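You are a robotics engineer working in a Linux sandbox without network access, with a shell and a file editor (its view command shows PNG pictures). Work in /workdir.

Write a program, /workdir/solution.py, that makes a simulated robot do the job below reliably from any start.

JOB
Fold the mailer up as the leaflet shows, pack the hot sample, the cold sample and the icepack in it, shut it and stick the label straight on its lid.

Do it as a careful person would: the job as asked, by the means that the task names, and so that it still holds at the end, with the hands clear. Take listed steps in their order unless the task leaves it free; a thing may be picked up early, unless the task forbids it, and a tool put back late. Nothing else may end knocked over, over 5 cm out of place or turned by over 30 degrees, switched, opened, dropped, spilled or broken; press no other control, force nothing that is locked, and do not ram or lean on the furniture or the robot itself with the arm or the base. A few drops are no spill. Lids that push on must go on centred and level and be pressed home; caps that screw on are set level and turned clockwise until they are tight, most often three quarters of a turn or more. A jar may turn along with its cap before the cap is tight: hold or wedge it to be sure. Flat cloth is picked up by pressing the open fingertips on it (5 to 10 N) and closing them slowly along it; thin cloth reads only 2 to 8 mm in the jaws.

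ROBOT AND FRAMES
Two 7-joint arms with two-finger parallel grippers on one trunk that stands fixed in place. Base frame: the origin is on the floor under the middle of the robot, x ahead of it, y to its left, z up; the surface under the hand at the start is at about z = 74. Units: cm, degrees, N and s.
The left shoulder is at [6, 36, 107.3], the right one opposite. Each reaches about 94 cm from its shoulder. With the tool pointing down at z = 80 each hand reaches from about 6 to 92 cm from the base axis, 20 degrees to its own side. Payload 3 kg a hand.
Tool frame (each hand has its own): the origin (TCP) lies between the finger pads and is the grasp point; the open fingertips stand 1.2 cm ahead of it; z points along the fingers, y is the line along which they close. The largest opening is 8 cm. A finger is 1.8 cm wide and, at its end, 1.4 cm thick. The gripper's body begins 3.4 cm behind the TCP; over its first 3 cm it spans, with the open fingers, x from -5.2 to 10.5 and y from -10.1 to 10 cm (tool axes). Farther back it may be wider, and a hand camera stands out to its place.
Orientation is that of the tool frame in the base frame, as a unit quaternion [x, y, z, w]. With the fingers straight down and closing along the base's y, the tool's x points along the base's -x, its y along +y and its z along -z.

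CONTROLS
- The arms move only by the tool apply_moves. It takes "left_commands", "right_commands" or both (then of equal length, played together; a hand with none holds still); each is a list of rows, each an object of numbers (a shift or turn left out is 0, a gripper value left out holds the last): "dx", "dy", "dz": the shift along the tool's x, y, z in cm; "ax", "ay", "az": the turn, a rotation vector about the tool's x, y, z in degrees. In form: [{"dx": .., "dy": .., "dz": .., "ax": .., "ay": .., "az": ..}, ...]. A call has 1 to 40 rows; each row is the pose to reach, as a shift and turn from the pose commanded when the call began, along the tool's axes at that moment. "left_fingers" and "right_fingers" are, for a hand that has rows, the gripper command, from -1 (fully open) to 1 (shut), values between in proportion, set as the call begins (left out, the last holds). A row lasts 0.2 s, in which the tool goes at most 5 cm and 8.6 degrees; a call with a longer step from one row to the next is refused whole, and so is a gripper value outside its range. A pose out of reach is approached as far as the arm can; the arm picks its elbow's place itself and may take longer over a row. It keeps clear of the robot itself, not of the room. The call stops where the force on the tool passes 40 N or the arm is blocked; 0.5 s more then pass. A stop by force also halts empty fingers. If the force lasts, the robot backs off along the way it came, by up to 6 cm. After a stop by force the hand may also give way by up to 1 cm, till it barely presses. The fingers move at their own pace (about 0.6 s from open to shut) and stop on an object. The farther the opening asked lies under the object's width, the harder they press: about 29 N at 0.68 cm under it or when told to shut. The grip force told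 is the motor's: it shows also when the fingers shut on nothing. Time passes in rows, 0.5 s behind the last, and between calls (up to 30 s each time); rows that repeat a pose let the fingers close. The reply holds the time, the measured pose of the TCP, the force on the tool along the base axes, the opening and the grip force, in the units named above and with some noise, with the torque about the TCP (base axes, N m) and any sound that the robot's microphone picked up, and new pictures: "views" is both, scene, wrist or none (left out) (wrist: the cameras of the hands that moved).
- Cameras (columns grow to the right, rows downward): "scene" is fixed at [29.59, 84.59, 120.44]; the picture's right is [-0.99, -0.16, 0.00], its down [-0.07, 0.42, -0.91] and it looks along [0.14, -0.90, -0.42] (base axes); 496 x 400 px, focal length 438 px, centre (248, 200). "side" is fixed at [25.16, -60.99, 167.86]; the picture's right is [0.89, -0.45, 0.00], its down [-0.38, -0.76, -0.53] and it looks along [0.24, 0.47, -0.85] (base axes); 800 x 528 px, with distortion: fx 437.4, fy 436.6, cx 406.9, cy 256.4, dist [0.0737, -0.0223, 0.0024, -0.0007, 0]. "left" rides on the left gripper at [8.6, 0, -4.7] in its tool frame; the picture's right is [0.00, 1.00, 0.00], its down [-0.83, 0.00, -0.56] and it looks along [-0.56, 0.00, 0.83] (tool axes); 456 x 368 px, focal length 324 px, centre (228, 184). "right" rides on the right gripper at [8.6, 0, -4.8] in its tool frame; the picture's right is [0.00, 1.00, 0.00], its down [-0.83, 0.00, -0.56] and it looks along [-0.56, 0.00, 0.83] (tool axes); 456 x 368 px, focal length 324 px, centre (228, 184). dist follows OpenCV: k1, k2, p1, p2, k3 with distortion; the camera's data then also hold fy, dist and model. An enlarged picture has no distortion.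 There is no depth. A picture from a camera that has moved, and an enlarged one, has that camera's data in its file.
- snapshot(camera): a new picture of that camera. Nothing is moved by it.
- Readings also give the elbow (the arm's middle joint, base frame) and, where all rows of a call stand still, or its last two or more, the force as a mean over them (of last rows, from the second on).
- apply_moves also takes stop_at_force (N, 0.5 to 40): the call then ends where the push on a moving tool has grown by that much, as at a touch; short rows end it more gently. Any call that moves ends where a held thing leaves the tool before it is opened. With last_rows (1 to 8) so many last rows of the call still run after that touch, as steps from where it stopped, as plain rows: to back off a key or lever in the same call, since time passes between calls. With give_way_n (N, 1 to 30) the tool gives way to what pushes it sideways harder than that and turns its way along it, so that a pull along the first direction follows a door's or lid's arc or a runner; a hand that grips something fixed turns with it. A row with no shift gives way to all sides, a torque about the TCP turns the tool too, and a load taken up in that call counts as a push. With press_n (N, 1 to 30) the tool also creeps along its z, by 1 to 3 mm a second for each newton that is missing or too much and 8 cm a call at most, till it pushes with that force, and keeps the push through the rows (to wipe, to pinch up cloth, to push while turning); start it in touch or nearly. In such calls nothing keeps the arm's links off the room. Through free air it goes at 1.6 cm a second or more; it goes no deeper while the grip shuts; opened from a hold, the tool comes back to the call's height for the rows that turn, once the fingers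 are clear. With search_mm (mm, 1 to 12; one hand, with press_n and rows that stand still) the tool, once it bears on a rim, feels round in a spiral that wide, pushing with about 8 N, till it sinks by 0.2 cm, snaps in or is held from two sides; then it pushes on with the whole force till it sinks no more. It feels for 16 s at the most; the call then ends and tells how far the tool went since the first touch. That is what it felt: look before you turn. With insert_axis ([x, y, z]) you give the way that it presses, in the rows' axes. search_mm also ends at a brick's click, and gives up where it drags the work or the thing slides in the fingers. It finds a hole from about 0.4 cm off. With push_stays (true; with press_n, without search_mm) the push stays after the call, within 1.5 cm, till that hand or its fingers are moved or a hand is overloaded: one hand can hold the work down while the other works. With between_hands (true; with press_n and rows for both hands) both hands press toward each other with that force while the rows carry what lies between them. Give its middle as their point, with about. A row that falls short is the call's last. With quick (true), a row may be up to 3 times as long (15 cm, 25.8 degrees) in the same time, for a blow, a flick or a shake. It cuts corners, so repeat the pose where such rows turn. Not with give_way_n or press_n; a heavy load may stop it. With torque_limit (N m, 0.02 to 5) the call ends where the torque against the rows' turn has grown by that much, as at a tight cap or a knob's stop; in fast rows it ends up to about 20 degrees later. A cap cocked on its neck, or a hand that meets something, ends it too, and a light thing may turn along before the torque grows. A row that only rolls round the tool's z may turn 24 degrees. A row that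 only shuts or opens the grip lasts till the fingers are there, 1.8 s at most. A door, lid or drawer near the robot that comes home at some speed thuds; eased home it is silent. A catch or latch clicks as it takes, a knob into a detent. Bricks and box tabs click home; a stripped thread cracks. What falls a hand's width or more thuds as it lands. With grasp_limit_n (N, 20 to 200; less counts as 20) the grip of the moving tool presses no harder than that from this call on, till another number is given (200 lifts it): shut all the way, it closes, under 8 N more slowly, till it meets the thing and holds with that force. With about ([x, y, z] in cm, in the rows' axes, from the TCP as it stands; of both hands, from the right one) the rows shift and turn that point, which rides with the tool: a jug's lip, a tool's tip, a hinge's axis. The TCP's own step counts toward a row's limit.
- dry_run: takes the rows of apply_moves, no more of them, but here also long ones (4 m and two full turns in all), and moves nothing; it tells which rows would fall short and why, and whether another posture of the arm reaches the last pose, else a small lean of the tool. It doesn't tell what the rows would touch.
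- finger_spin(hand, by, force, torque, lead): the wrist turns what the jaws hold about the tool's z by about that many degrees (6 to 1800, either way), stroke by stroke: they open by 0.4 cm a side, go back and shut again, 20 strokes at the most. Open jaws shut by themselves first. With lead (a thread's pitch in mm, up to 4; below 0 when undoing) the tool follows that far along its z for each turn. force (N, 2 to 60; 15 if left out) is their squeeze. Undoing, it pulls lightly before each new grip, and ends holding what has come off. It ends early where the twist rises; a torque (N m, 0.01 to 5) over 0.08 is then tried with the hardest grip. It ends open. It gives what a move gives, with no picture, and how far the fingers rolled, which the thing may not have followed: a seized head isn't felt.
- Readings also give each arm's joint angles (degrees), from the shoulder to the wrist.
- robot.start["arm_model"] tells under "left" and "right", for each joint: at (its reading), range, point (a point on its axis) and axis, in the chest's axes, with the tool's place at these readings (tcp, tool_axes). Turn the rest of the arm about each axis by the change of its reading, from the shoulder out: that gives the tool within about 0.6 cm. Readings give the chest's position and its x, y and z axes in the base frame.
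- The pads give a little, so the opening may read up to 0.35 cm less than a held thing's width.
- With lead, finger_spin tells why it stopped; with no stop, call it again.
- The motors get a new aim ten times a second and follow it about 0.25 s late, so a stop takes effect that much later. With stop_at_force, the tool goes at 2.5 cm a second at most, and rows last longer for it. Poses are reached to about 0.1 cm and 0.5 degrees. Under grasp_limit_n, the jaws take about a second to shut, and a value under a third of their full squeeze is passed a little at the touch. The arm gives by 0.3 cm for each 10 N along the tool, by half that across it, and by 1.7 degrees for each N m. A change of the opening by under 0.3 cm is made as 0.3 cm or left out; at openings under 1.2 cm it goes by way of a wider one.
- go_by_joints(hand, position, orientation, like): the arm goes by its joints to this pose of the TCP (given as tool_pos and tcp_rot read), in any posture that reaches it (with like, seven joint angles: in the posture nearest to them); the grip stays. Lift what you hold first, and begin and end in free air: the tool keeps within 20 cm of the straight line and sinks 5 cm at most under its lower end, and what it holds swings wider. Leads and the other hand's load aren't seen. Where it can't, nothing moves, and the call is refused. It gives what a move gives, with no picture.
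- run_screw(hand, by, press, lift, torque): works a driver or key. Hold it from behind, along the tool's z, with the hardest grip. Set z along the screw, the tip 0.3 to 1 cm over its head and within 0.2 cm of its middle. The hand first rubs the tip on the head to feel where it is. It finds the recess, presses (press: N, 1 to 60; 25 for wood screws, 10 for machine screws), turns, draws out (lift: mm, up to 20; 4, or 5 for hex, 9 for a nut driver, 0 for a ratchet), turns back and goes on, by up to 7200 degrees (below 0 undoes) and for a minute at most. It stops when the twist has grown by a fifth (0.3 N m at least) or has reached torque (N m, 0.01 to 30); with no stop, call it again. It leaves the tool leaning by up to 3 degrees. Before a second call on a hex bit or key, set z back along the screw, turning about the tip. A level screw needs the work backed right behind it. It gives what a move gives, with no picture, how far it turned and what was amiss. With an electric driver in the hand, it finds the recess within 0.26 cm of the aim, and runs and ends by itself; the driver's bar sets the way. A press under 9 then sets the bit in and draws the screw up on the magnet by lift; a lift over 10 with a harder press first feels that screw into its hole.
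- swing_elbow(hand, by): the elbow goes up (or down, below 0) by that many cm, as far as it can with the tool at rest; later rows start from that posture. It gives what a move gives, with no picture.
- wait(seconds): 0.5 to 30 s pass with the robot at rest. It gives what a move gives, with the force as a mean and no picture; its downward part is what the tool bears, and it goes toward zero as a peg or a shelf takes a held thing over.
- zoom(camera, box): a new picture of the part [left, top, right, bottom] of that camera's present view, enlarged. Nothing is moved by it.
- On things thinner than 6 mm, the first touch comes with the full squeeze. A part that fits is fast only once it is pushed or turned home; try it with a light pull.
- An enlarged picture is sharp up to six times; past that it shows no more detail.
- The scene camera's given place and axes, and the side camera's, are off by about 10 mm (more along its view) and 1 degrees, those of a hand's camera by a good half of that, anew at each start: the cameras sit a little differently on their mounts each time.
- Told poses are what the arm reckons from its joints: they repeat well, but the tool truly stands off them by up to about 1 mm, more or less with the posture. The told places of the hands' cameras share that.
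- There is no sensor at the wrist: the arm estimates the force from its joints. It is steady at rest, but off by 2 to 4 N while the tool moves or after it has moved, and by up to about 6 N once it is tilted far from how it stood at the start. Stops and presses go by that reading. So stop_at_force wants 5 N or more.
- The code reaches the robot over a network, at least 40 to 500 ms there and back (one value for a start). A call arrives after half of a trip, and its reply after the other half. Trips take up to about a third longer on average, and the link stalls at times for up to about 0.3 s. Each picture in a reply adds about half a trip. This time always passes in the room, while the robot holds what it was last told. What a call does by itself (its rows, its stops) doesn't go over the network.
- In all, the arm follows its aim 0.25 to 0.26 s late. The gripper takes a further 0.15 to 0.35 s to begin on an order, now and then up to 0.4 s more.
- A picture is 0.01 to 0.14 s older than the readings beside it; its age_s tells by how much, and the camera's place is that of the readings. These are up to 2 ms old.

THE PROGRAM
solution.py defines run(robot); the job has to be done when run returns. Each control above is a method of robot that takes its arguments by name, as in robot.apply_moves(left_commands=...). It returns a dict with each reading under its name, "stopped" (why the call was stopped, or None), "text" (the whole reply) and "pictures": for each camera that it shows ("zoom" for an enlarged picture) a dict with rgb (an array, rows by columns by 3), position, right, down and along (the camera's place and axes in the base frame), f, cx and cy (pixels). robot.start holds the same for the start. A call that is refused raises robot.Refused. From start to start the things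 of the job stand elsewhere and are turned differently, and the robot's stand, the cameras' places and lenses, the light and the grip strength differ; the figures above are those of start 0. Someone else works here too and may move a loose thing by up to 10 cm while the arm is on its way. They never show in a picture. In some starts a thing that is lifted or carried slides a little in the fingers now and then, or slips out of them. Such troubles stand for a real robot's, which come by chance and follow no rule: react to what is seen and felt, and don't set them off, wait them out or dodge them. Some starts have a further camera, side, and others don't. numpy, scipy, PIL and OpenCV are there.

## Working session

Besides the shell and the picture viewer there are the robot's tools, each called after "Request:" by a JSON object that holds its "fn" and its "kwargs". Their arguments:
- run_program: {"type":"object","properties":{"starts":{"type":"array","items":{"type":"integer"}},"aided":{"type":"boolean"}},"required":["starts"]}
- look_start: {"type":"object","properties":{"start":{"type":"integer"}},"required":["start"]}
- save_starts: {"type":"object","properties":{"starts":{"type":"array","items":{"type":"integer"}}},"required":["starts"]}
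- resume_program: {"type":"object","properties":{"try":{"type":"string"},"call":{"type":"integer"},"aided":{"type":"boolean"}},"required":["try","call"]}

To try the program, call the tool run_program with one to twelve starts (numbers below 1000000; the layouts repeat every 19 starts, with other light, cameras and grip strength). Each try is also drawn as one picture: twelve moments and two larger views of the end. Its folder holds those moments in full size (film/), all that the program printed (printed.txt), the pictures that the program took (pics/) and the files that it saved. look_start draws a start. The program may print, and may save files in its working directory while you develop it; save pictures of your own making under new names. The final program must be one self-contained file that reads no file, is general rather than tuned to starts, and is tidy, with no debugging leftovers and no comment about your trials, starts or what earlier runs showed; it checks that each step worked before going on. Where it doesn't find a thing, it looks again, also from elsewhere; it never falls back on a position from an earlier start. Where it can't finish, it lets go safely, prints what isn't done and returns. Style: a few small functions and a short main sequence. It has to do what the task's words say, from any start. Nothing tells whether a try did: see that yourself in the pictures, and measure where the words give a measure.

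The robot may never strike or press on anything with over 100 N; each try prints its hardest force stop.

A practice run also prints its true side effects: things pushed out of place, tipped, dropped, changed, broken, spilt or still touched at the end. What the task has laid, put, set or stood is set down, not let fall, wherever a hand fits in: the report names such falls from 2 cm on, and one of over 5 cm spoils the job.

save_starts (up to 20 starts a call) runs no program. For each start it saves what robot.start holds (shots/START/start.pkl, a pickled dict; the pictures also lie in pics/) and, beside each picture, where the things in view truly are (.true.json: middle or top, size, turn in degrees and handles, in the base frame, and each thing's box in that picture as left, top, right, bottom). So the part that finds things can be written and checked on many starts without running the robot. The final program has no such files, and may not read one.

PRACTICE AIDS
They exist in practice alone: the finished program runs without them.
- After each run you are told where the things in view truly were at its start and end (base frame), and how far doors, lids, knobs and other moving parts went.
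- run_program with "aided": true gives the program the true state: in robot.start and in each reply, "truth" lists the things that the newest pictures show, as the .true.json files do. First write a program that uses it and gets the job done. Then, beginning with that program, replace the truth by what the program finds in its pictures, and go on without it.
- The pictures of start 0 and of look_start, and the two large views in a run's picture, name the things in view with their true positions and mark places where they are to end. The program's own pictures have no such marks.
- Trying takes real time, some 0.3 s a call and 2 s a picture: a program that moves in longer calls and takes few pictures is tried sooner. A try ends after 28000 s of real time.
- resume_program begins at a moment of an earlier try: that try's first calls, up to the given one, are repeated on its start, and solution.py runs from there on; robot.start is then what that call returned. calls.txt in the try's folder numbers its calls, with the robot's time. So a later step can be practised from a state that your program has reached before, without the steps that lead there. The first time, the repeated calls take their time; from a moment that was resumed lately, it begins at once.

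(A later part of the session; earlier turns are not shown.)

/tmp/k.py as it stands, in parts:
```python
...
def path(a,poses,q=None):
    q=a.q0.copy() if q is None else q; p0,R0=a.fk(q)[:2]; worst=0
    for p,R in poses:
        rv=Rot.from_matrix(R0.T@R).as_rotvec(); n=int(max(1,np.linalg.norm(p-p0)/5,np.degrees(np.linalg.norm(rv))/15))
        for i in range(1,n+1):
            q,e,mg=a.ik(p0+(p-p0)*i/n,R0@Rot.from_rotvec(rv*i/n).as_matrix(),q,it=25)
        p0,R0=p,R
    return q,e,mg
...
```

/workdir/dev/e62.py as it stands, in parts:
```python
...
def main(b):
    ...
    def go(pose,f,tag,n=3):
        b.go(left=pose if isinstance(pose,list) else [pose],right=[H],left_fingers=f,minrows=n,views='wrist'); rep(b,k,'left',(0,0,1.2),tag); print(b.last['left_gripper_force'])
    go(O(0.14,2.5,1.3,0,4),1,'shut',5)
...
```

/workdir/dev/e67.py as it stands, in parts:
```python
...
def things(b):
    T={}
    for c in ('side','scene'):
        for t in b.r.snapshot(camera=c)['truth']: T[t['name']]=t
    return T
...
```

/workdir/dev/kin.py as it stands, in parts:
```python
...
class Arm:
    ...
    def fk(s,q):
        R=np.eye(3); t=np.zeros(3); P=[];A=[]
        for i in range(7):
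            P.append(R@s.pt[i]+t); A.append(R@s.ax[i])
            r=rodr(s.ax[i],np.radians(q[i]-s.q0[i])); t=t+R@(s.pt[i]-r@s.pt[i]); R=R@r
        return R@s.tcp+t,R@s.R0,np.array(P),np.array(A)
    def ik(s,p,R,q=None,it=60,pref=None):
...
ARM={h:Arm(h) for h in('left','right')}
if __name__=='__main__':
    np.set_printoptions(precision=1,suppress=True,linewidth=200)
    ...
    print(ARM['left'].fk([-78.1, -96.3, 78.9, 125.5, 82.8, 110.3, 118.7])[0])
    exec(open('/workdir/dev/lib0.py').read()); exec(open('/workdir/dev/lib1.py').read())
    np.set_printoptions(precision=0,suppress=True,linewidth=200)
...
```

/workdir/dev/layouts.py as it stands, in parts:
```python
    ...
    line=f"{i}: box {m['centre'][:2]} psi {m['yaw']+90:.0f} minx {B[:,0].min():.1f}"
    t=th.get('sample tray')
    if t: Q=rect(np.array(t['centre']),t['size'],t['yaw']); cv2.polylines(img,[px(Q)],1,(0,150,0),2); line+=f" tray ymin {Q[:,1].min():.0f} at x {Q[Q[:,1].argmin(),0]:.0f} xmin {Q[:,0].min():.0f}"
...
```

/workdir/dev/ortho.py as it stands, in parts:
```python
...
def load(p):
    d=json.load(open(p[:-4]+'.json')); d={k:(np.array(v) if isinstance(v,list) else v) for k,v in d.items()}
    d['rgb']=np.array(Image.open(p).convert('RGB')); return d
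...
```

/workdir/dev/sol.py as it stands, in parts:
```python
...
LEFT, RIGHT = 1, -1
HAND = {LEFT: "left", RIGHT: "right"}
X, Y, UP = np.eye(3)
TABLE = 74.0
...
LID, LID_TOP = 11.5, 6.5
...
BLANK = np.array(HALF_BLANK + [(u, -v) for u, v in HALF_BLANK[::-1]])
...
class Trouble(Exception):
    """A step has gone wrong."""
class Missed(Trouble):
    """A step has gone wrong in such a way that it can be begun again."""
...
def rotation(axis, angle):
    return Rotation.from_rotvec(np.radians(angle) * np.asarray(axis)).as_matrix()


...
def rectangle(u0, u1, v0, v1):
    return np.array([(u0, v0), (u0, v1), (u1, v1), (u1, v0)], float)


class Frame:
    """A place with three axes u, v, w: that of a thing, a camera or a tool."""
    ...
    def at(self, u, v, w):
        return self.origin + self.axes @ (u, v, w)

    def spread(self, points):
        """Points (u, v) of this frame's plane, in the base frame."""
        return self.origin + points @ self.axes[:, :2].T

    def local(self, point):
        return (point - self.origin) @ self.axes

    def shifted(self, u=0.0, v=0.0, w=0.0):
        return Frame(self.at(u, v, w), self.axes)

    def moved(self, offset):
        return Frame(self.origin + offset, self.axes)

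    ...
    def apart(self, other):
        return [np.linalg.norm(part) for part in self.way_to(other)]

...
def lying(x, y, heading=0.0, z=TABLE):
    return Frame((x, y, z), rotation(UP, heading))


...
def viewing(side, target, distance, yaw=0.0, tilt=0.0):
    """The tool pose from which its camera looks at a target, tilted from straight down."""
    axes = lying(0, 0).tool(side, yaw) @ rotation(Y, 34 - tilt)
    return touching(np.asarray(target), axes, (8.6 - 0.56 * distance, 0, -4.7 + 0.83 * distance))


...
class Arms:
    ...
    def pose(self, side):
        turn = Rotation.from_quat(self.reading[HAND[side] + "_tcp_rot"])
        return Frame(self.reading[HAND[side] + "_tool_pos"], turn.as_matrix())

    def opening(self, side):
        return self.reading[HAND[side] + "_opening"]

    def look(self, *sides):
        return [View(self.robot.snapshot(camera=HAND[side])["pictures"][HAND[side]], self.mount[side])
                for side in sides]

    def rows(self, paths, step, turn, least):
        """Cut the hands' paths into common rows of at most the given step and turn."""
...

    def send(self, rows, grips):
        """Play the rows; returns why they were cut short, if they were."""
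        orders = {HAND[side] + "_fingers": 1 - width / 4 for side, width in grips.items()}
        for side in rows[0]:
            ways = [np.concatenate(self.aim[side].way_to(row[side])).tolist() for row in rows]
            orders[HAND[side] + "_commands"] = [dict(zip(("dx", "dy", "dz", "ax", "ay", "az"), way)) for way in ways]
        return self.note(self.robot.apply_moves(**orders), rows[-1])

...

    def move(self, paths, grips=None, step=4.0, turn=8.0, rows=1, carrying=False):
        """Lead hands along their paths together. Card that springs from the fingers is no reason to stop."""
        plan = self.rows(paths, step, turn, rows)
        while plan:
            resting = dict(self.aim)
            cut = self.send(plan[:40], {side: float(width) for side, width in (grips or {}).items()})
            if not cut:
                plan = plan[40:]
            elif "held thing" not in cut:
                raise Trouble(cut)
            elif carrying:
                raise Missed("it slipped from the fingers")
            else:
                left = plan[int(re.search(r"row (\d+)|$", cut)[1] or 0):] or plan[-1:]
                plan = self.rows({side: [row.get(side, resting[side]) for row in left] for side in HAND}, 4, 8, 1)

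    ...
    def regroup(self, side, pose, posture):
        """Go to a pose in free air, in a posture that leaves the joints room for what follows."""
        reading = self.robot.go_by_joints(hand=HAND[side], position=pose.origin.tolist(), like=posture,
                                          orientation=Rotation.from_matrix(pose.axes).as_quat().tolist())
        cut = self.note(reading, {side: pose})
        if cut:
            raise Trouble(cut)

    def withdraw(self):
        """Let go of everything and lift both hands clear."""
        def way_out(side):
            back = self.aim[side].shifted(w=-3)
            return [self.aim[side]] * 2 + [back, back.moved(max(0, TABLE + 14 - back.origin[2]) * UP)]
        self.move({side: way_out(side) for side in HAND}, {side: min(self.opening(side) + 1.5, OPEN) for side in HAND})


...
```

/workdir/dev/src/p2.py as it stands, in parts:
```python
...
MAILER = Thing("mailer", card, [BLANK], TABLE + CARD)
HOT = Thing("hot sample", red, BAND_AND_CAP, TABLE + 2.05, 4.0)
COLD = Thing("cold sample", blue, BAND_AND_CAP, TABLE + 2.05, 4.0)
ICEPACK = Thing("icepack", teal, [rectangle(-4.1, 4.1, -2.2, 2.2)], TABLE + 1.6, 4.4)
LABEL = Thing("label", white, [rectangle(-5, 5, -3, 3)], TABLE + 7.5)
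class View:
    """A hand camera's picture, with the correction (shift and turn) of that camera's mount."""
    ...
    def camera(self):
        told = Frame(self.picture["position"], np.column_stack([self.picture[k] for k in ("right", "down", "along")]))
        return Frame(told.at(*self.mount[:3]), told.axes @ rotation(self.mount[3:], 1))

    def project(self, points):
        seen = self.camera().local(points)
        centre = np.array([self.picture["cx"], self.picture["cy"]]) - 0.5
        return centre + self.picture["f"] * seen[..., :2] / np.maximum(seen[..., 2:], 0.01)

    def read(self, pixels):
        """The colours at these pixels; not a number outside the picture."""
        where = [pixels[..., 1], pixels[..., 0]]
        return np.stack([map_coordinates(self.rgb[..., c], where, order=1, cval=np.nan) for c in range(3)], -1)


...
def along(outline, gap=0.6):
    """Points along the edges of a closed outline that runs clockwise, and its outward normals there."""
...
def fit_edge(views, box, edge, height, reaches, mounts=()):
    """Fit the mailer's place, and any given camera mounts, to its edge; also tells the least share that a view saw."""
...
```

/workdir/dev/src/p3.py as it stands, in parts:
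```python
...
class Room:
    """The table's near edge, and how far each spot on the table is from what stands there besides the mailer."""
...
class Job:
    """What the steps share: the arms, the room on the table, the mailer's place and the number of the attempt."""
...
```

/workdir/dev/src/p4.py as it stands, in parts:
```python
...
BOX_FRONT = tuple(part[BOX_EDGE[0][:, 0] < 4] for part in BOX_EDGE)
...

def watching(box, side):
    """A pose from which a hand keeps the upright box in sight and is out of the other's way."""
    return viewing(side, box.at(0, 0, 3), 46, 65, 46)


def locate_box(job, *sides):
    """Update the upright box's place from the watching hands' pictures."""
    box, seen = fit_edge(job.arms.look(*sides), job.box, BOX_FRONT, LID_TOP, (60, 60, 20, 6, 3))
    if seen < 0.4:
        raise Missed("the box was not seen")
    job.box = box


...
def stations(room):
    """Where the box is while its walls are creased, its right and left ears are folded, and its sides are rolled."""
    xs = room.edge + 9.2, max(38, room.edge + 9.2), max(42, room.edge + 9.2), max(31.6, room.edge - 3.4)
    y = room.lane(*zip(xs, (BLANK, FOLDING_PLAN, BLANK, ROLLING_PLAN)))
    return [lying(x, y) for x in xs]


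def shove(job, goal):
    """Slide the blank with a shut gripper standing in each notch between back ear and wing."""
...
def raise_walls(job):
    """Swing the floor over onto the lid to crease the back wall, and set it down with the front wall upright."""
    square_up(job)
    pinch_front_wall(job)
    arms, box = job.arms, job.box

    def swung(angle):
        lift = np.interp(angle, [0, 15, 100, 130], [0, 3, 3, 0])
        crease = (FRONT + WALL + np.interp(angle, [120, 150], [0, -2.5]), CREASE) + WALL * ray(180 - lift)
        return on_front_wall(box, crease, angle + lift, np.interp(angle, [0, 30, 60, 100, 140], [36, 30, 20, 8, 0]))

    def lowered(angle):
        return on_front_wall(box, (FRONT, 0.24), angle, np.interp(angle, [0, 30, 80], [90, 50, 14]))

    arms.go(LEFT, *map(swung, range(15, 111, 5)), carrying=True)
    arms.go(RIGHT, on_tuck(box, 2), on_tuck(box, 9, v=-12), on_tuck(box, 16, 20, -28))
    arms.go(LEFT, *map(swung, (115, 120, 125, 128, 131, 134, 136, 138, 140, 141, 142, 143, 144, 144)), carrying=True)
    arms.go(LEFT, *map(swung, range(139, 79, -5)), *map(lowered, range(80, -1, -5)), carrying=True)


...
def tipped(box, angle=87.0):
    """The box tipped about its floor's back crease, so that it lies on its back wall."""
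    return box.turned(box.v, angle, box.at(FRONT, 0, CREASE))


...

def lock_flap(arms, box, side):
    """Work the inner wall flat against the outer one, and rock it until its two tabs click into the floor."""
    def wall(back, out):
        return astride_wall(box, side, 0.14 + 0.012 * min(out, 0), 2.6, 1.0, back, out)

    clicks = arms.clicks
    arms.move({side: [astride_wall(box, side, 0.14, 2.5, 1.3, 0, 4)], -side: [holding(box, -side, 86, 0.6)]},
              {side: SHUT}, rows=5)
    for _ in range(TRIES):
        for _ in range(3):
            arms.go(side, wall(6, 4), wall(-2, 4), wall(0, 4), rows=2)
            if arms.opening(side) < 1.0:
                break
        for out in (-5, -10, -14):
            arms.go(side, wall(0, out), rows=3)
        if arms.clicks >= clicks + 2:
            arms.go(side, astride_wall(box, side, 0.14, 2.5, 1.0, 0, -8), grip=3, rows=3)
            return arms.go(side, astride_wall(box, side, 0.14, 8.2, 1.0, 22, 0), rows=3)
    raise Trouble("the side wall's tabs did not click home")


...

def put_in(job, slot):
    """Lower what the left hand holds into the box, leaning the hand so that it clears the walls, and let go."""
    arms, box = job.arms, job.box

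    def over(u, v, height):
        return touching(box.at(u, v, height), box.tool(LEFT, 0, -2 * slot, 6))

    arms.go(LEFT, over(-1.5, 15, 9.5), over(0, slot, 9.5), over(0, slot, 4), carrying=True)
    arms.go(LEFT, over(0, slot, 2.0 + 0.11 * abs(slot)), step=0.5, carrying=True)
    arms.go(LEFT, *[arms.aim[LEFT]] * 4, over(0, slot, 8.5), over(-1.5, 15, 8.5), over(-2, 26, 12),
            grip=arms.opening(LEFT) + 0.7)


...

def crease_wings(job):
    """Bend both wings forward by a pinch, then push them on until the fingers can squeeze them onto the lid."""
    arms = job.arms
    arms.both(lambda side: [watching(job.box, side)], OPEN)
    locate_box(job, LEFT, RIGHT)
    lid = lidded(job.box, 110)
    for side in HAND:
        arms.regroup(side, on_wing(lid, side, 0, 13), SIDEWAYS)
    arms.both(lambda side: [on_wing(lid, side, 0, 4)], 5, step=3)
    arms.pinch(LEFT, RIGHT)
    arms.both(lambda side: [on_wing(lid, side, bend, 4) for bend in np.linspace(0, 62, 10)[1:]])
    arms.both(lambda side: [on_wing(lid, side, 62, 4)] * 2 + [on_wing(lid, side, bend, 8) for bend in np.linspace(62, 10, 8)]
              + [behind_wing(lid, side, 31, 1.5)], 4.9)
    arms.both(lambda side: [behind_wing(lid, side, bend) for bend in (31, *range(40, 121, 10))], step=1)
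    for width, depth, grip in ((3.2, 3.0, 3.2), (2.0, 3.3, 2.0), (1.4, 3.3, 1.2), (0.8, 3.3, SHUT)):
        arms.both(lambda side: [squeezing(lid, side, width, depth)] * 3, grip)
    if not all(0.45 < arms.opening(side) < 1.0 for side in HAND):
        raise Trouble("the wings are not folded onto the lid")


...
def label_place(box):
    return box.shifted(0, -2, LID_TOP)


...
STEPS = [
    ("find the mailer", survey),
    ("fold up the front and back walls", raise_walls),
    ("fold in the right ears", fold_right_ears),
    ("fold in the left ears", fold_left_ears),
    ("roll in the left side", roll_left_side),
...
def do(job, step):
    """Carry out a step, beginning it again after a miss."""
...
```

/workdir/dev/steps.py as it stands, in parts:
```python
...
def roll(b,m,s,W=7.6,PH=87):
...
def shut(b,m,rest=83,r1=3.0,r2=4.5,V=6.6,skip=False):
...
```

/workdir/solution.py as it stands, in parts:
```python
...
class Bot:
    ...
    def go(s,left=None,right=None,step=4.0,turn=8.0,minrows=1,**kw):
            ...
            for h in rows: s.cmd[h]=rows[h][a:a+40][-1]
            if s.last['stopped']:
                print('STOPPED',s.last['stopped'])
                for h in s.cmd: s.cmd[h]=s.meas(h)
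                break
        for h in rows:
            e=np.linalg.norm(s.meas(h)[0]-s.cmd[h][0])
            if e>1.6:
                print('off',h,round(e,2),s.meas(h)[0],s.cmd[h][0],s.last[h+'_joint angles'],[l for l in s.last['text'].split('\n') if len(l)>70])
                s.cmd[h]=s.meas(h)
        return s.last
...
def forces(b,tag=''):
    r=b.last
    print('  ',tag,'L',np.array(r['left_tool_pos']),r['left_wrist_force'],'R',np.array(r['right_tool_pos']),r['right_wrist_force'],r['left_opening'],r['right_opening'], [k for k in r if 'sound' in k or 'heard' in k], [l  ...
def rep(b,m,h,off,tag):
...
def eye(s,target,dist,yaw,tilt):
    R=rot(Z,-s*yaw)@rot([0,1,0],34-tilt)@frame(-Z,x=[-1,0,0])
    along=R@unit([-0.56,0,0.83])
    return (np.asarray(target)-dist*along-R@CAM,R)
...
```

```bash
cd /workdir/dev/src; python3 - <<'E'
s=open('p1.py').read()
s=s.replace('''    def move(self, paths, grips=None, step=4.0, turn=8.0, rows=1, carrying=False):
        """Lead hands along their paths together. Card that springs from the fingers is no reason to stop."""''','''    def move(self, paths, grips=None, step=4.8, turn=8.3, rows=1, slip=None):
        """Lead hands along their paths together. If a thing leaves the fingers, raise slip, or without one go on."""''')
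s=s.replace('''            elif carrying:
                raise Missed("it slipped from the fingers")''','''            elif slip:
                raise slip("it slipped from the fingers")''')
s=s.replace('''    def withdraw(self):
        """Let go of everything and lift both hands clear."""
''','''    def withdraw(self):
        """Set down what the left hand may be carrying, let go of everything and lift both hands clear."""
        if self.opening(LEFT) > 3 and self.reading["left_gripper_force"] > 10:
            down = self.aim[LEFT].moved((TABLE + 2.3 - self.aim[LEFT].origin[2]) * UP)
            self.send(self.rows({LEFT: [down]}, 0.5, 8, 1)[:40], {}, stop_at_force=6)

''')
s=s.replace("def send(self, rows, grips):","def send(self, rows, grips, **options):").replace("self.robot.apply_moves(**orders)","self.robot.apply_moves(**orders, **options)")
open('p1.py','w').write(s)
s=open('p4.py').read()
i=s.index('def put_in'); j=s.index('# ---',i)
s=s[:i].replace('carrying=True','slip=Trouble')+s[i:j].replace('carrying=True','slip=Missed')+s[j:]
s=s.replace('''def watching(box, side):
    """A pose from which a hand keeps the upright box in sight and is out of the other's way."""
    return viewing(side, box.at(0, 0, 3), 46, 65, 46)
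''','''def watching(box, side, yaw=65):
    """A pose from which a hand keeps the upright box in sight and is out of the other's way."""
    return viewing(side, box.at(0, 0, 3), 46, yaw, 46)
''')
s=s.replace('''    box, seen = fit_edge(job.arms.look(*sides), job.box, BOX_FRONT, LID_TOP, (60, 60, 20, 6, 3))
    if seen < 0.4:
        raise Missed("the box was not seen")
    job.box = box
''','''    for yaw in (50, 80, 65):
        box, seen = fit_edge(job.arms.look(*sides), job.box, BOX_FRONT, LID_TOP, (60, 60, 20, 6, 3))
        if seen > 0.4:
            job.box = box
            return
        job.arms.move({side: [watching(job.box, side, yaw)] for side in sides})
    raise Trouble("the box was not seen")
''')
open('p4.py','w').write(s)
E
cat > ../harness.py <<'E'


# ======================= development harness =======================
import pickle, glob, sys, os, traceback
np.set_printoptions(precision=2, suppress=True, linewidth=200)
LOG = []; TRUTH = {}; SAVED = []
SH = {'front wall': 'F', 'back wall': 'B', 'lid': 'lid', 'tuck flap': 'tuck'}
def short(n):
    n = n[7:]
    if n in SH: return SH[n]
    w = n.split()
    return w[0][0].upper() + {'front ear': 'fe', 'back ear': 'be', 'outer wall': 'ow', 'wall top': 'wt', 'inner wall': 'iw', 'lid wing': 'wing'}[' '.join(w[1:])]
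def say(*a):
    with open('log.txt', 'a') as f: print(*a, file=f)
def caller():
    f = sys._getframe(2); names = []
    while f:
        n = f.f_code.co_name
        if n not in ('send', 'move', 'go', 'both', 'grip', 'do', 'run', 'wrapped', 'call', 'step', '<lambda>', '<listcomp>', 'look') and f.f_globals is globals(): names.append(f'{n}:{f.f_lineno}')
        f = f.f_back
    return ' '.join(names[:2])
def folds(things, hide=()):
    return ' '.join(f"{short(n)}={t['now']:.0f}" for n, t in sorted(things.items()) if 'now' in t and n.startswith('mailer ') and abs(t['now']) > 1.5 and short(n) not in hide)
def boxerr(job):
    t = TRUTH.get('mailer')
    if not t or job.box is None: return ''
    b = tipped(job.box) if t['tilt'] > 45 else job.box
    return f"box{(np.array(t['centre']) - b.origin).round(1)} {(t['yaw'] + 90 - job.box.heading + 180) % 360 - 180:.1f} tilt{t['tilt']}"
class Spy:
    def __init__(s, robot):
        s.robot, s.n, s.job = robot, 0, None; s.start, s.Refused = robot.start, robot.Refused
    def __getattr__(s, name):
        def call(**k):
            who = caller()
            if name == 'apply_moves' and who.split(':')[0] in WATCH: k['views'] = 'wrist'
            r = getattr(s.robot, name)(**k); s.n += 1
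            T = {t['name']: t for t in r.get('truth') or []}; TRUTH.update(T)
            if name != 'snapshot':
                odd = [l[:130] for l in r['text'].split('\n') if l and not l.startswith(('time_s', 'left_', 'right_', 'chest', 'stops so', 'left joints', 'right joints')) and 'png' not in l]
                hands = [h for h in HAND.values() if h + '_commands' in k or k.get('hand') == h]
                say(f"  {s.n} t={r['time_s']} {who}", *[f"{h[0].upper()}{'*' * (h in hands)} F{np.round(r[h + '_wrist_force']).astype(int).tolist()} o{r[h + '_opening']}" + (f" q{np.round(r[h + '_joint angles']).astype(int).tolist()}" if h in hands else '') for h in HAND.values()], folds(T), boxerr(s.job) if 'mailer' in T else '', '!!' + str(odd) if odd else '')
            return r
        return call
WATCH = ('pinch', 'lock_flap', 'swing_flap_over', 'fold_back_ear', 'fold_front_ear', 'tuck_in', 'crease_tuck', 'bring_lid_forward')
def spy_on(name, report):
    f = globals()[name]
    def wrapped(*a, **k):
        r = f(*a, **k); report(r, *a, **k); return r
    globals()[name] = wrapped
def off(f, t, add=0, per=360):
    return f"err{np.array([f.x - t['centre'][0], f.y - t['centre'][1], (f.heading - t['yaw'] - add + per / 2) % per - per / 2]).round(2)}" if t else ''
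spy_on('fit_edge', lambda r, *a, **k: say('   fit', np.array([r[0].x, r[0].y, r[0].heading]), round(r[1], 2), off(r[0], TRUTH.get('mailer'), 90)))
spy_on('find', lambda r, v, th, *a, **k: say('   find', th.name, np.array([r[0].x, r[0].y, r[0].heading]), round(float(r[1]), 2), off(r[0], TRUTH.get(th.name), 90 * (th in (MAILER, LABEL)), 180)))
def pack_state(job, k, t):
    a = job.arms
    return dict(k=k, t=t, pos={s: a.pose(s).origin for s in HAND}, aim={s: (f.origin, f.axes) for s, f in a.aim.items()}, mount=a.mount, box=(job.box.origin, job.box.axes), edge=job.room.edge)
def overview(job):
    T = {}
    for c in ('scene', 'side'):
        if c in CAMS: T.update({t['name']: t for t in job.arms.robot.snapshot(camera=c).get('truth') or []})
    return T
def run(robot):
    global CAMS
    spy = Spy(robot); job = spy.job = Job(spy); first = 0; CAMS = ['scene']
    try: robot.snapshot(camera='side'); CAMS.append('side'); spy.n += 1
    except robot.Refused: pass
    if robot.start['time_s'] > 0:
        for f in sorted(glob.glob('/workdir/runs/*/state.pkl')):
            free, states = pickle.load(open(f, 'rb'))
            for S in states:
                if abs(S['t'] - robot.start['time_s']) < 3 and all(np.linalg.norm(S['pos'][s] - job.arms.pose(s).origin) < 0.1 for s in HAND):
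                    first, src = S['k'], f; job.box = Frame(*S['box']); job.arms.aim = {s: Frame(*v) for s, v in S['aim'].items()}; job.arms.mount = S['mount']
                    job.room = Room.__new__(Room); job.room.free, job.room.edge = free, S['edge']
        say('resumed', first, src)
    for k, (name, step) in list(enumerate(STEPS))[first:LAST]:
        def wrapped(job):
            try: return step(job)
            except Missed as e: say('MISSED', name, e); print('missed', name, e); raise
        failed = None
        try: do(job, wrapped)
        except Exception as e:
            failed = e; say('FAILED', name, repr(e), '' if isinstance(e, Trouble) else traceback.format_exc()); print('FAILED', name, repr(e)[:150])
        n = spy.n
        if job.room and not failed:
            SAVED.append(pack_state(job, k + 1, job.arms.reading['time_s'])); pickle.dump((np.float32(job.room.free), SAVED), open('state.pkl', 'wb'))
        T = overview(job)
        say(f"STEP {k} {name} call={n} t={job.arms.reading['time_s']}", boxerr(job) if 'mailer' in T else '', folds(T),
            *[f"{n[:3]}{job.box.local(np.array(T[n]['centre'])).round(1)}/{T[n]['yaw'] - job.box.heading:.0f}/{T[n]['tilt']}" for n in ('hot sample', 'cold sample', 'icepack', 'label') if n in T and job.box and np.linalg.norm(job.box.local(np.array(T[n]['centre']))) < 15],
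            (job.room.edge, [(f.x, f.y) for f in stations(job.room)]) if k == 0 and job.room else '')
        if failed: return job.arms.withdraw()
LAST = 99
E
cat > ../mk2.sh <<'E'
#!/bin/bash
# mk2.sh [h] [extra...]: build solution.py, with the harness if the first argument is h
cd /workdir; cat dev/src/p1.py dev/src/p2.py dev/src/p3.py dev/src/p4.py > dev/sol.py
if [ "$1" = h ]; then shift; cat dev/sol.py dev/harness.py "$@" > solution.py; else cp dev/sol.py solution.py; fi
python3 -m py_compile solution.py
E
chmod +x ../mk2.sh; ../mk2.sh h
cat > ../mock.py <<'E'
"""Kinematic dry run of sol.py with drawn pictures."""
import sys,json,glob,os; sys.path.insert(0,'/workdir/dev')
from kin import ARM,Rot
import numpy as np,cv2,pickle
import sol as S
from sol import Frame,lying,rectangle,BLANK,TABLE,UP
np.set_printoptions(precision=1,suppress=True,linewidth=200)
def follow(a,q,p,R):
    q=np.array(q,float); p0,R0,_,_=a.fk(q); rv=Rot.from_matrix(R@R0.T).as_rotvec()
    n=int(max(np.linalg.norm(p-p0)/2.5,np.degrees(np.linalg.norm(rv))/4))+1
    for i in range(1,n+1):
        pt=p0+(p-p0)*i/n; Rt=Rot.from_rotvec(rv*i/n).as_matrix()@R0
        for k in range(3):
            pp,RR,P,A=a.fk(q); e=np.r_[(pt-pp)/100,Rot.from_matrix(Rt@RR.T).as_rotvec()]
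            if np.linalg.norm(e)<3e-4: break
            J=np.vstack([np.cross(A,pp-P).T/100,A.T]); W=np.ones(7)
            for _ in range(2):
                JW=J*W; d=np.degrees(W*(JW.T@np.linalg.solve(JW@JW.T+1e-5*np.eye(6),e)))
                hit=(q+d>a.lim[:,1])|(q+d<a.lim[:,0])
                if not hit.any(): break
                W[hit]=0
            q=np.clip(q+d,a.lim[:,0],a.lim[:,1])
    return q
def boxpts(x0,x1,y0,y1,h0,h1):
    g=lambda a,b:np.linspace(a,b,max(2,int((b-a)/1.5)+1))
    return np.array([(x,y,1.2-h) for x in g(x0,x1) for y in g(y0,y1) for h in g(h0,h1) if x in(x0,x1) or y in(y0,y1) or h in (h0,h1)])
BODY=np.vstack([boxpts(-2.1,2.1,-10.2,10.2,4.6,7),boxpts(-3.1,3.1,-10.2,10.2,7,11.5),boxpts(-5.2,-2.7,-1.6,1.6,5.7,9.2),boxpts(7.4,11,-1.3,1.3,5.1,8.8),boxpts(-3.6,3.6,-3.6,3.6,11.5,24)])
def hand(f,w): return f.origin+np.vstack([BODY,boxpts(-.9,.9,w/2,w/2+1.4,0,4.6),boxpts(-.9,.9,-w/2-1.4,-w/2,0,4.6)])@f.axes.T
def boxdist(P,f,half,z0,z1):
    L=f.local(P); d=np.c_[abs(L[:,:2])-half,np.maximum(z0-P[:,2],P[:,2]-z1)]
    return (np.linalg.norm(d.clip(0),axis=1)+d.max(1).clip(None,0)).min()
def segd(a,b,c,d):
    t=np.linspace(0,1,10)[:,None]; return np.linalg.norm((a+(b-a)*t)[:,None]-(c+(d-c)*t)[None],axis=2).min()
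def stack():
    f=sys._getframe(2); o=[]
    while f: o.append((f.f_code.co_name,f.f_lineno,f.f_locals)); f=f.f_back
    return o
class Mock:
    class Refused(Exception): pass
    def __init__(s,k):
        th={}
        for f in glob.glob(f'/workdir/shots/{k}/pics/*.true.json'):
            for t in json.load(open(f))['things']: th[t['name']]=t
        st=pickle.load(open(f'/workdir/shots/{k}/start.pkl','rb')); L=lambda n,a=0,z=TABLE:lying(*th[n]['centre'][:2],th[n]['yaw']+a,z)
        if 'sample tray' not in th:
            th['sample tray']=dict(centre=[55,42],yaw=0)
        s.tray=L('sample tray')
        for n,d in (('hot sample',-7.5),('cold sample',0),('icepack',7.5)):
            th.setdefault(n,dict(centre=s.tray.at(0,d,0),yaw=s.tray.heading))
        s.blank=L('mailer',90); s.label=L('label',90,81.5); s.feeder=s.label.shifted(3.3); s.items={n:L(n) for n in('hot sample','cold sample','icepack')}
        lim=min(s.blank.spread(BLANK)[:,0].min()+0.6,s.tray.spread(rectangle(-7.5,7.5,-12,12))[:,0].min()); s.edge=max(x for x in(23,28,33) if x<=lim or x==23)
        s.q={h:np.array(st[h+'_joint angles']) for h in('left','right')}; s.w={h:8.0 for h in s.q}; s.shut={h:False for h in s.q}
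        s.cmd={h:Frame(st[h+'_tool_pos'],Rot.from_quat(st[h+'_tcp_rot']).as_matrix()) for h in s.q}; s.t=0; s.step=-1; s.worst={}; s.start=s.reply(); s.trace=[]; s.calls=0
    def reply(s,text=''):
        r=dict(time_s=s.t,stopped=None,text=text)
        for h,f in s.cmd.items():
            r.update({h+'_tool_pos':f.origin,h+'_tcp_rot':Rot.from_matrix(f.axes).as_quat(),h+'_opening':s.w[h],h+'_gripper_force':30*s.shut[h],h+'_joint angles':s.q[h],h+'_wrist_force':[0,0,0]})
        return r
    def low(s,key,val,where):
        if val<s.worst.get((s.step,key),(1e9,))[0]: s.worst[s.step,key]=(val,where)
    def check(s,hands,where):
        H={h:hand(s.cmd[h],s.w[h]) for h in s.q}; K={h:ARM[h].fk(s.q[h]) for h in s.q}
        for h in hands:
            a=ARM[h]; q=s.q[h]; mg=np.minimum(q-a.lim[:,0],a.lim[:,1]-q); c=h[0].upper()
            s.low('joint'+c,mg.min(),f'{where} q{mg.argmin()+1}'); s.low('reach'+c,-np.linalg.norm(K[h][0]-s.cmd[h].origin)-0.3*np.degrees(Rot.from_matrix(K[h][1].T@s.cmd[h].axes).magnitude()),where)
            if s.step<13 or h=='left': s.low('feeder',min(boxdist(H[h],s.feeder,(5.9,6),74,81.5),boxdist(H[h],s.label,(5,3),81.3,81.6)),where)
            if not 8<=s.step<=10: s.low('tray',min([boxdist(H[h],s.tray,(7.5,12),74,74.9)]+[boxdist(H[h],f,(4.1,2.2),74,76.1) for f in s.items.values()]),where)
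            P=np.vstack([H[h],K[h][2][5]+[5,0,0]]); P=P[(abs(P[:,1])<35)&(P[:,2]<101)]
            if len(P): s.low('leaflet',(s.edge+46+0.5*(P[:,2]-74)-P[:,0]).min(),where)
            if 8<=s.step<=10: s.low('box',boxdist(H[h],s.job.box,(6.1,10.5),74,80.6) if 'put_in' not in where else 9,where); s.low('lid',boxdist(H[h],s.job.box.shifted(8.2),(2,14.6),84,92),where)
            s.trace.append((s.step,h,s.cmd[h],s.w[h],s.job.box))
        s.low('elbow',K['right'][2][3][1]+58,where)
        if np.linalg.norm(s.cmd['left'].origin-s.cmd['right'].origin)<32: s.low('hands',np.linalg.norm(H['left'][::2,None]-H['right'][None,::2],axis=2).min(),where)
        A,B=K['left'][2],K['right'][2]; s.low('wrists',min(segd(A[i],A[j],B[k],B[l]) for i,j in((3,5),(5,6)) for k,l in((3,5),(5,6))),where)
    def where(s):
        st=[x for x in stack() if x[0] not in('send','move','go','both','grip','apply_moves','go_by_joints','regroup','pinch')]; return f'{st[0][0]}:{st[0][1]}',{x[0]:x[2] for x in stack()}
    def apply_moves(s,**k):
        where,ctx=s.where(); hands=[h for h in s.q if h+'_commands' in k]; n=len(k[hands[0]+'_commands']); assert n<=40; base=dict(s.cmd); s.calls+=1
        for h in s.q:
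            if h+'_fingers' in k:
                assert h in hands and -1<=k[h+'_fingers']<=1; s.w[h]=4*(1-k[h+'_fingers']); s.shut[h]=s.w[h]==0
                if s.shut[h]: s.w[h]=0.28 if 'pinch' in ctx else 0.96 if 'lock_flap' in ctx else 0.66 if 'crease_wings' in ctx else ctx['pack']['thing'].width if 'pack' in ctx else 0
                if s.shut[h] and 'pack' in ctx: del s.items[ctx['pack']['thing'].name]
        for i in range(n):
            for h in hands:
                r=k[h+'_commands'][i]; f=Frame(base[h].at(r['dx'],r['dy'],r['dz']),base[h].axes@S.rotation([r['ax'],r['ay'],r['az']],1)); d=s.cmd[h].apart(f); assert d[0]<5 and d[1]<8.6,d
                s.cmd[h]=f; s.q[h]=follow(ARM[h],s.q[h],f.origin,f.axes)
            s.check(hands,where)
        s.t+=0.2*n+0.8
        return s.reply('heard: click' if 'lock_flap' in ctx else '')
    def go_by_joints(s,hand,position,orientation,like):
        f=Frame(position,Rot.from_quat(orientation).as_matrix()); q=ARM[hand].ik(f.origin,f.axes,like,pref=np.array(like,float))[0]; s.t+=1.5+abs(q-s.q[hand]).max()/50; s.q[hand]=q; s.cmd[hand]=f; s.check([hand],s.where()[0]); s.calls+=1
        return s.reply()
    def snapshot(s,camera):
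        f=s.cmd[camera]; pic=dict(position=f.at(8.6,0,-4.7),right=f.v,down=f.axes@[-.829,0,-.559],along=f.axes@[-.559,0,.829],f=324,cx=228,cy=184,rgb=np.zeros((368,456,3),np.uint8)); v=S.View(pic,np.zeros(6)); cam=v.camera()
        im=np.zeros((368*3,456*3,3),np.uint8); im[:]=(200,165,110)
        def draw(P,col,hull=False):
            if not hull: P=np.vstack([np.linspace(a,b,40) for a,b in zip(P,np.roll(P,-1,0))])
            P=P[cam.local(P)[:,2]>1]
            if len(P)<3: return
            q=np.int32((v.project(P)+0.5)*3*16-8); cv2.fillPoly(im,[cv2.convexHull(q) if hull else q],col,shift=4)
        def solid(f,poly,z0,z1,col): P=f.spread(poly); draw(np.vstack([np.c_[P[:,:2],np.full(len(P),z)] for z in(z0,z1)]),col,True)
        draw(lying(0,0).spread(rectangle(0,s.edge,-70,70)),(90,90,92)); draw(lying(0,0).spread(rectangle(s.edge+47,s.edge+60,-21,21)),(220,220,220))
        solid(s.tray,rectangle(-7.5,7.5,-12,12),74,74.9,(210,212,212))
        for n,f in s.items.items():
            t={'h':S.HOT,'c':S.COLD,'i':S.ICEPACK}[n[0]]
            for p in t.patches: draw(f.spread(p)+(t.top-74)*UP,{'h':(200,60,60),'c':(60,100,200),'i':(60,170,170)}[n[0]])
        B=(55,95,160)
        if s.step<=1: draw(s.blank.spread(BLANK)+0.28*UP,B)
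        else:
            b=s.blank=s.blank if s.step>7 else s.job.box; solid(b,rectangle(-6.04,6.04,-10.44,10.44),74.14,80.5,B)
            if s.step<12: draw(np.array([b.at(*p) for p in((5.9,9.2,6.4),(7.6,14.6,11),(9.8,9.2,17.3),(9.8,-9.2,17.3),(7.6,-14.6,11),(5.9,-9.2,6.4))]),B)
        solid(s.feeder,rectangle(-5.9,5.9,-6,6),74,81.5,(60,65,78))
        if s.step==15: draw(S.label_place(s.blank).spread(rectangle(-5,5,-3,3)),(225,225,225))
        elif s.step<14 and not(s.step==13 and s.shut['right']): draw(s.label.spread(rectangle(-5,5,-3,3)),(225,225,225))
        pic['rgb']=cv2.resize(im,(456,368),interpolation=cv2.INTER_AREA); s.t+=0.5
        return dict(s.reply(),pictures={camera:pic})
LIM=dict(jointL=4,jointR=4,reachL=-0.3,reachR=-0.3,feeder=1.5,tray=0.8,leaflet=1.5,elbow=3,hands=1.5,wrists=22,box=0.8,lid=1)
def play(k,verbose=False,last=99):
    m=Mock(k); job=m.job=S.Job(m); shove=S.shove; notes=[]
    def shoved(job,goal):
        route=job.room.route((job.box.x,job.box.y,job.box.heading),(goal.x+1.5,goal.y,0))
        g=[min(boxdist(lying(*p).spread(S.along(BLANK)[0])+0.1*UP,f,h,70,80) for f,h in((m.tray,(7.5,12)),(m.feeder,(5.9,6)))) for p in [(job.box.x,job.box.y,job.box.heading),*route]]
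        notes.append(f'shovegap {g[0]:.1f}>{min(g[1:]):.1f}'); shove(job,goal); m.blank=goal
    S.shove=shoved; times=[]
    for m.step,(name,step) in enumerate(S.STEPS[:last]):
        try: step(job)
        except S.Trouble as e: notes.append(f'FAIL {name} {e}'); break
        if m.step==6: m.blank=job.box
        times.append(round(m.t))
    S.shove=shove; st=S.stations(job.room)
    flap=min(boxdist(f.spread(S.along(BLANK)[0])+0.1*UP,m.tray,(7.5,12),70,80) for f in st[:3]+[st[3].shifted(11.8)])
    print(f'{k}: edge {m.edge}/{job.room.edge} y={st[0].y} ybox={job.box.y:.1f} t={m.t:.0f} calls={m.calls} flapgap {flap:.1f}',*notes,'|','; '.join(f'{i} {key} {v:.1f} {w}' for (i,key),(v,w) in sorted(m.worst.items()) if v<LIM[key]),times if verbose else '',flush=True)
    return m
if __name__=='__main__':
    for k in map(int,sys.argv[1:]): play(k,len(sys.argv)==2)
E
cd /workdir; time python3 dev/mock.py 16
```

```text
16: edge 23/22.75 y=0.0 ybox=0.0 t=25 calls=9 flapgap 1.8 shovegap 4.6>5.4 FAIL fold up the front and back walls the mailer has been moved |  [7]
real	0m3.188s
user	0m2.906s
sys	0m0.310s
```

```bash
cd /workdir; ls; ls dev dev/src; wc -l dev/src/*.py dev/harness.py dev/mock.py; cat dev/mk2.sh; ls runs | tail -20
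```

```text
__pycache__
dev
dump.py
pics
runs
shots
solution.py
start0
dev:
__pycache__
arms.py
e18.py
e19.py
e24.py
e25.py
e26.py
e27.py
e30.py
e31.py
e32.py
e33.py
e34.py
e35.py
e36.py
e37.py
e38.py
e39.py
e40.py
e41.py
e42.py
e43.py
e44.py
e45.py
e46.py
e47.py
e48.py
e49.py
e50.py
e51.py
e52.py
e53.py
e54.py
e55.py
e56.py
e57.py
e58.py
e59.py
e60.py
e61.py
e62.py
e63.py
e64.py
e65.py
e66.py
e67.py
e68.py
e69.py
e70.py
e71.py
e72.py
e73.py
e74.py
emu.py
harness.py
kin.py
layouts.py
lib0.py
lib1.py
mk.sh
mk2.sh
mock.py
mont.py
ortho.py
sol.py
src
steps.py
t1.py
t2.py
vis.py

dev/src:
p1.py
p2.py
p3.py
p4.py
  221 dev/src/p1.py
  160 dev/src/p2.py
   58 dev/src/p3.py
  642 dev/src/p4.py
   91 dev/harness.py
  136 dev/mock.py
 1308 total
#!/bin/bash
# mk2.sh [h] [extra...]: build solution.py, with the harness if the first argument is h
cd /workdir; cat dev/src/p1.py dev/src/p2.py dev/src/p3.py dev/src/p4.py > dev/sol.py
if [ "$1" = h ]; then shift; cat dev/sol.py dev/harness.py "$@" > solution.py; else cp dev/sol.py solution.py; fi
python3 -m py_compile solution.py
084_start16
085_start16
086_start16
087_start16
088_start16
089_start16
090_start16
091_start16
092_start16
093_start16
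094_start0
094_start1
094_start11
094_start12
094_start2
094_start3
094_start4
094_start5
094_start7
094_start9
```

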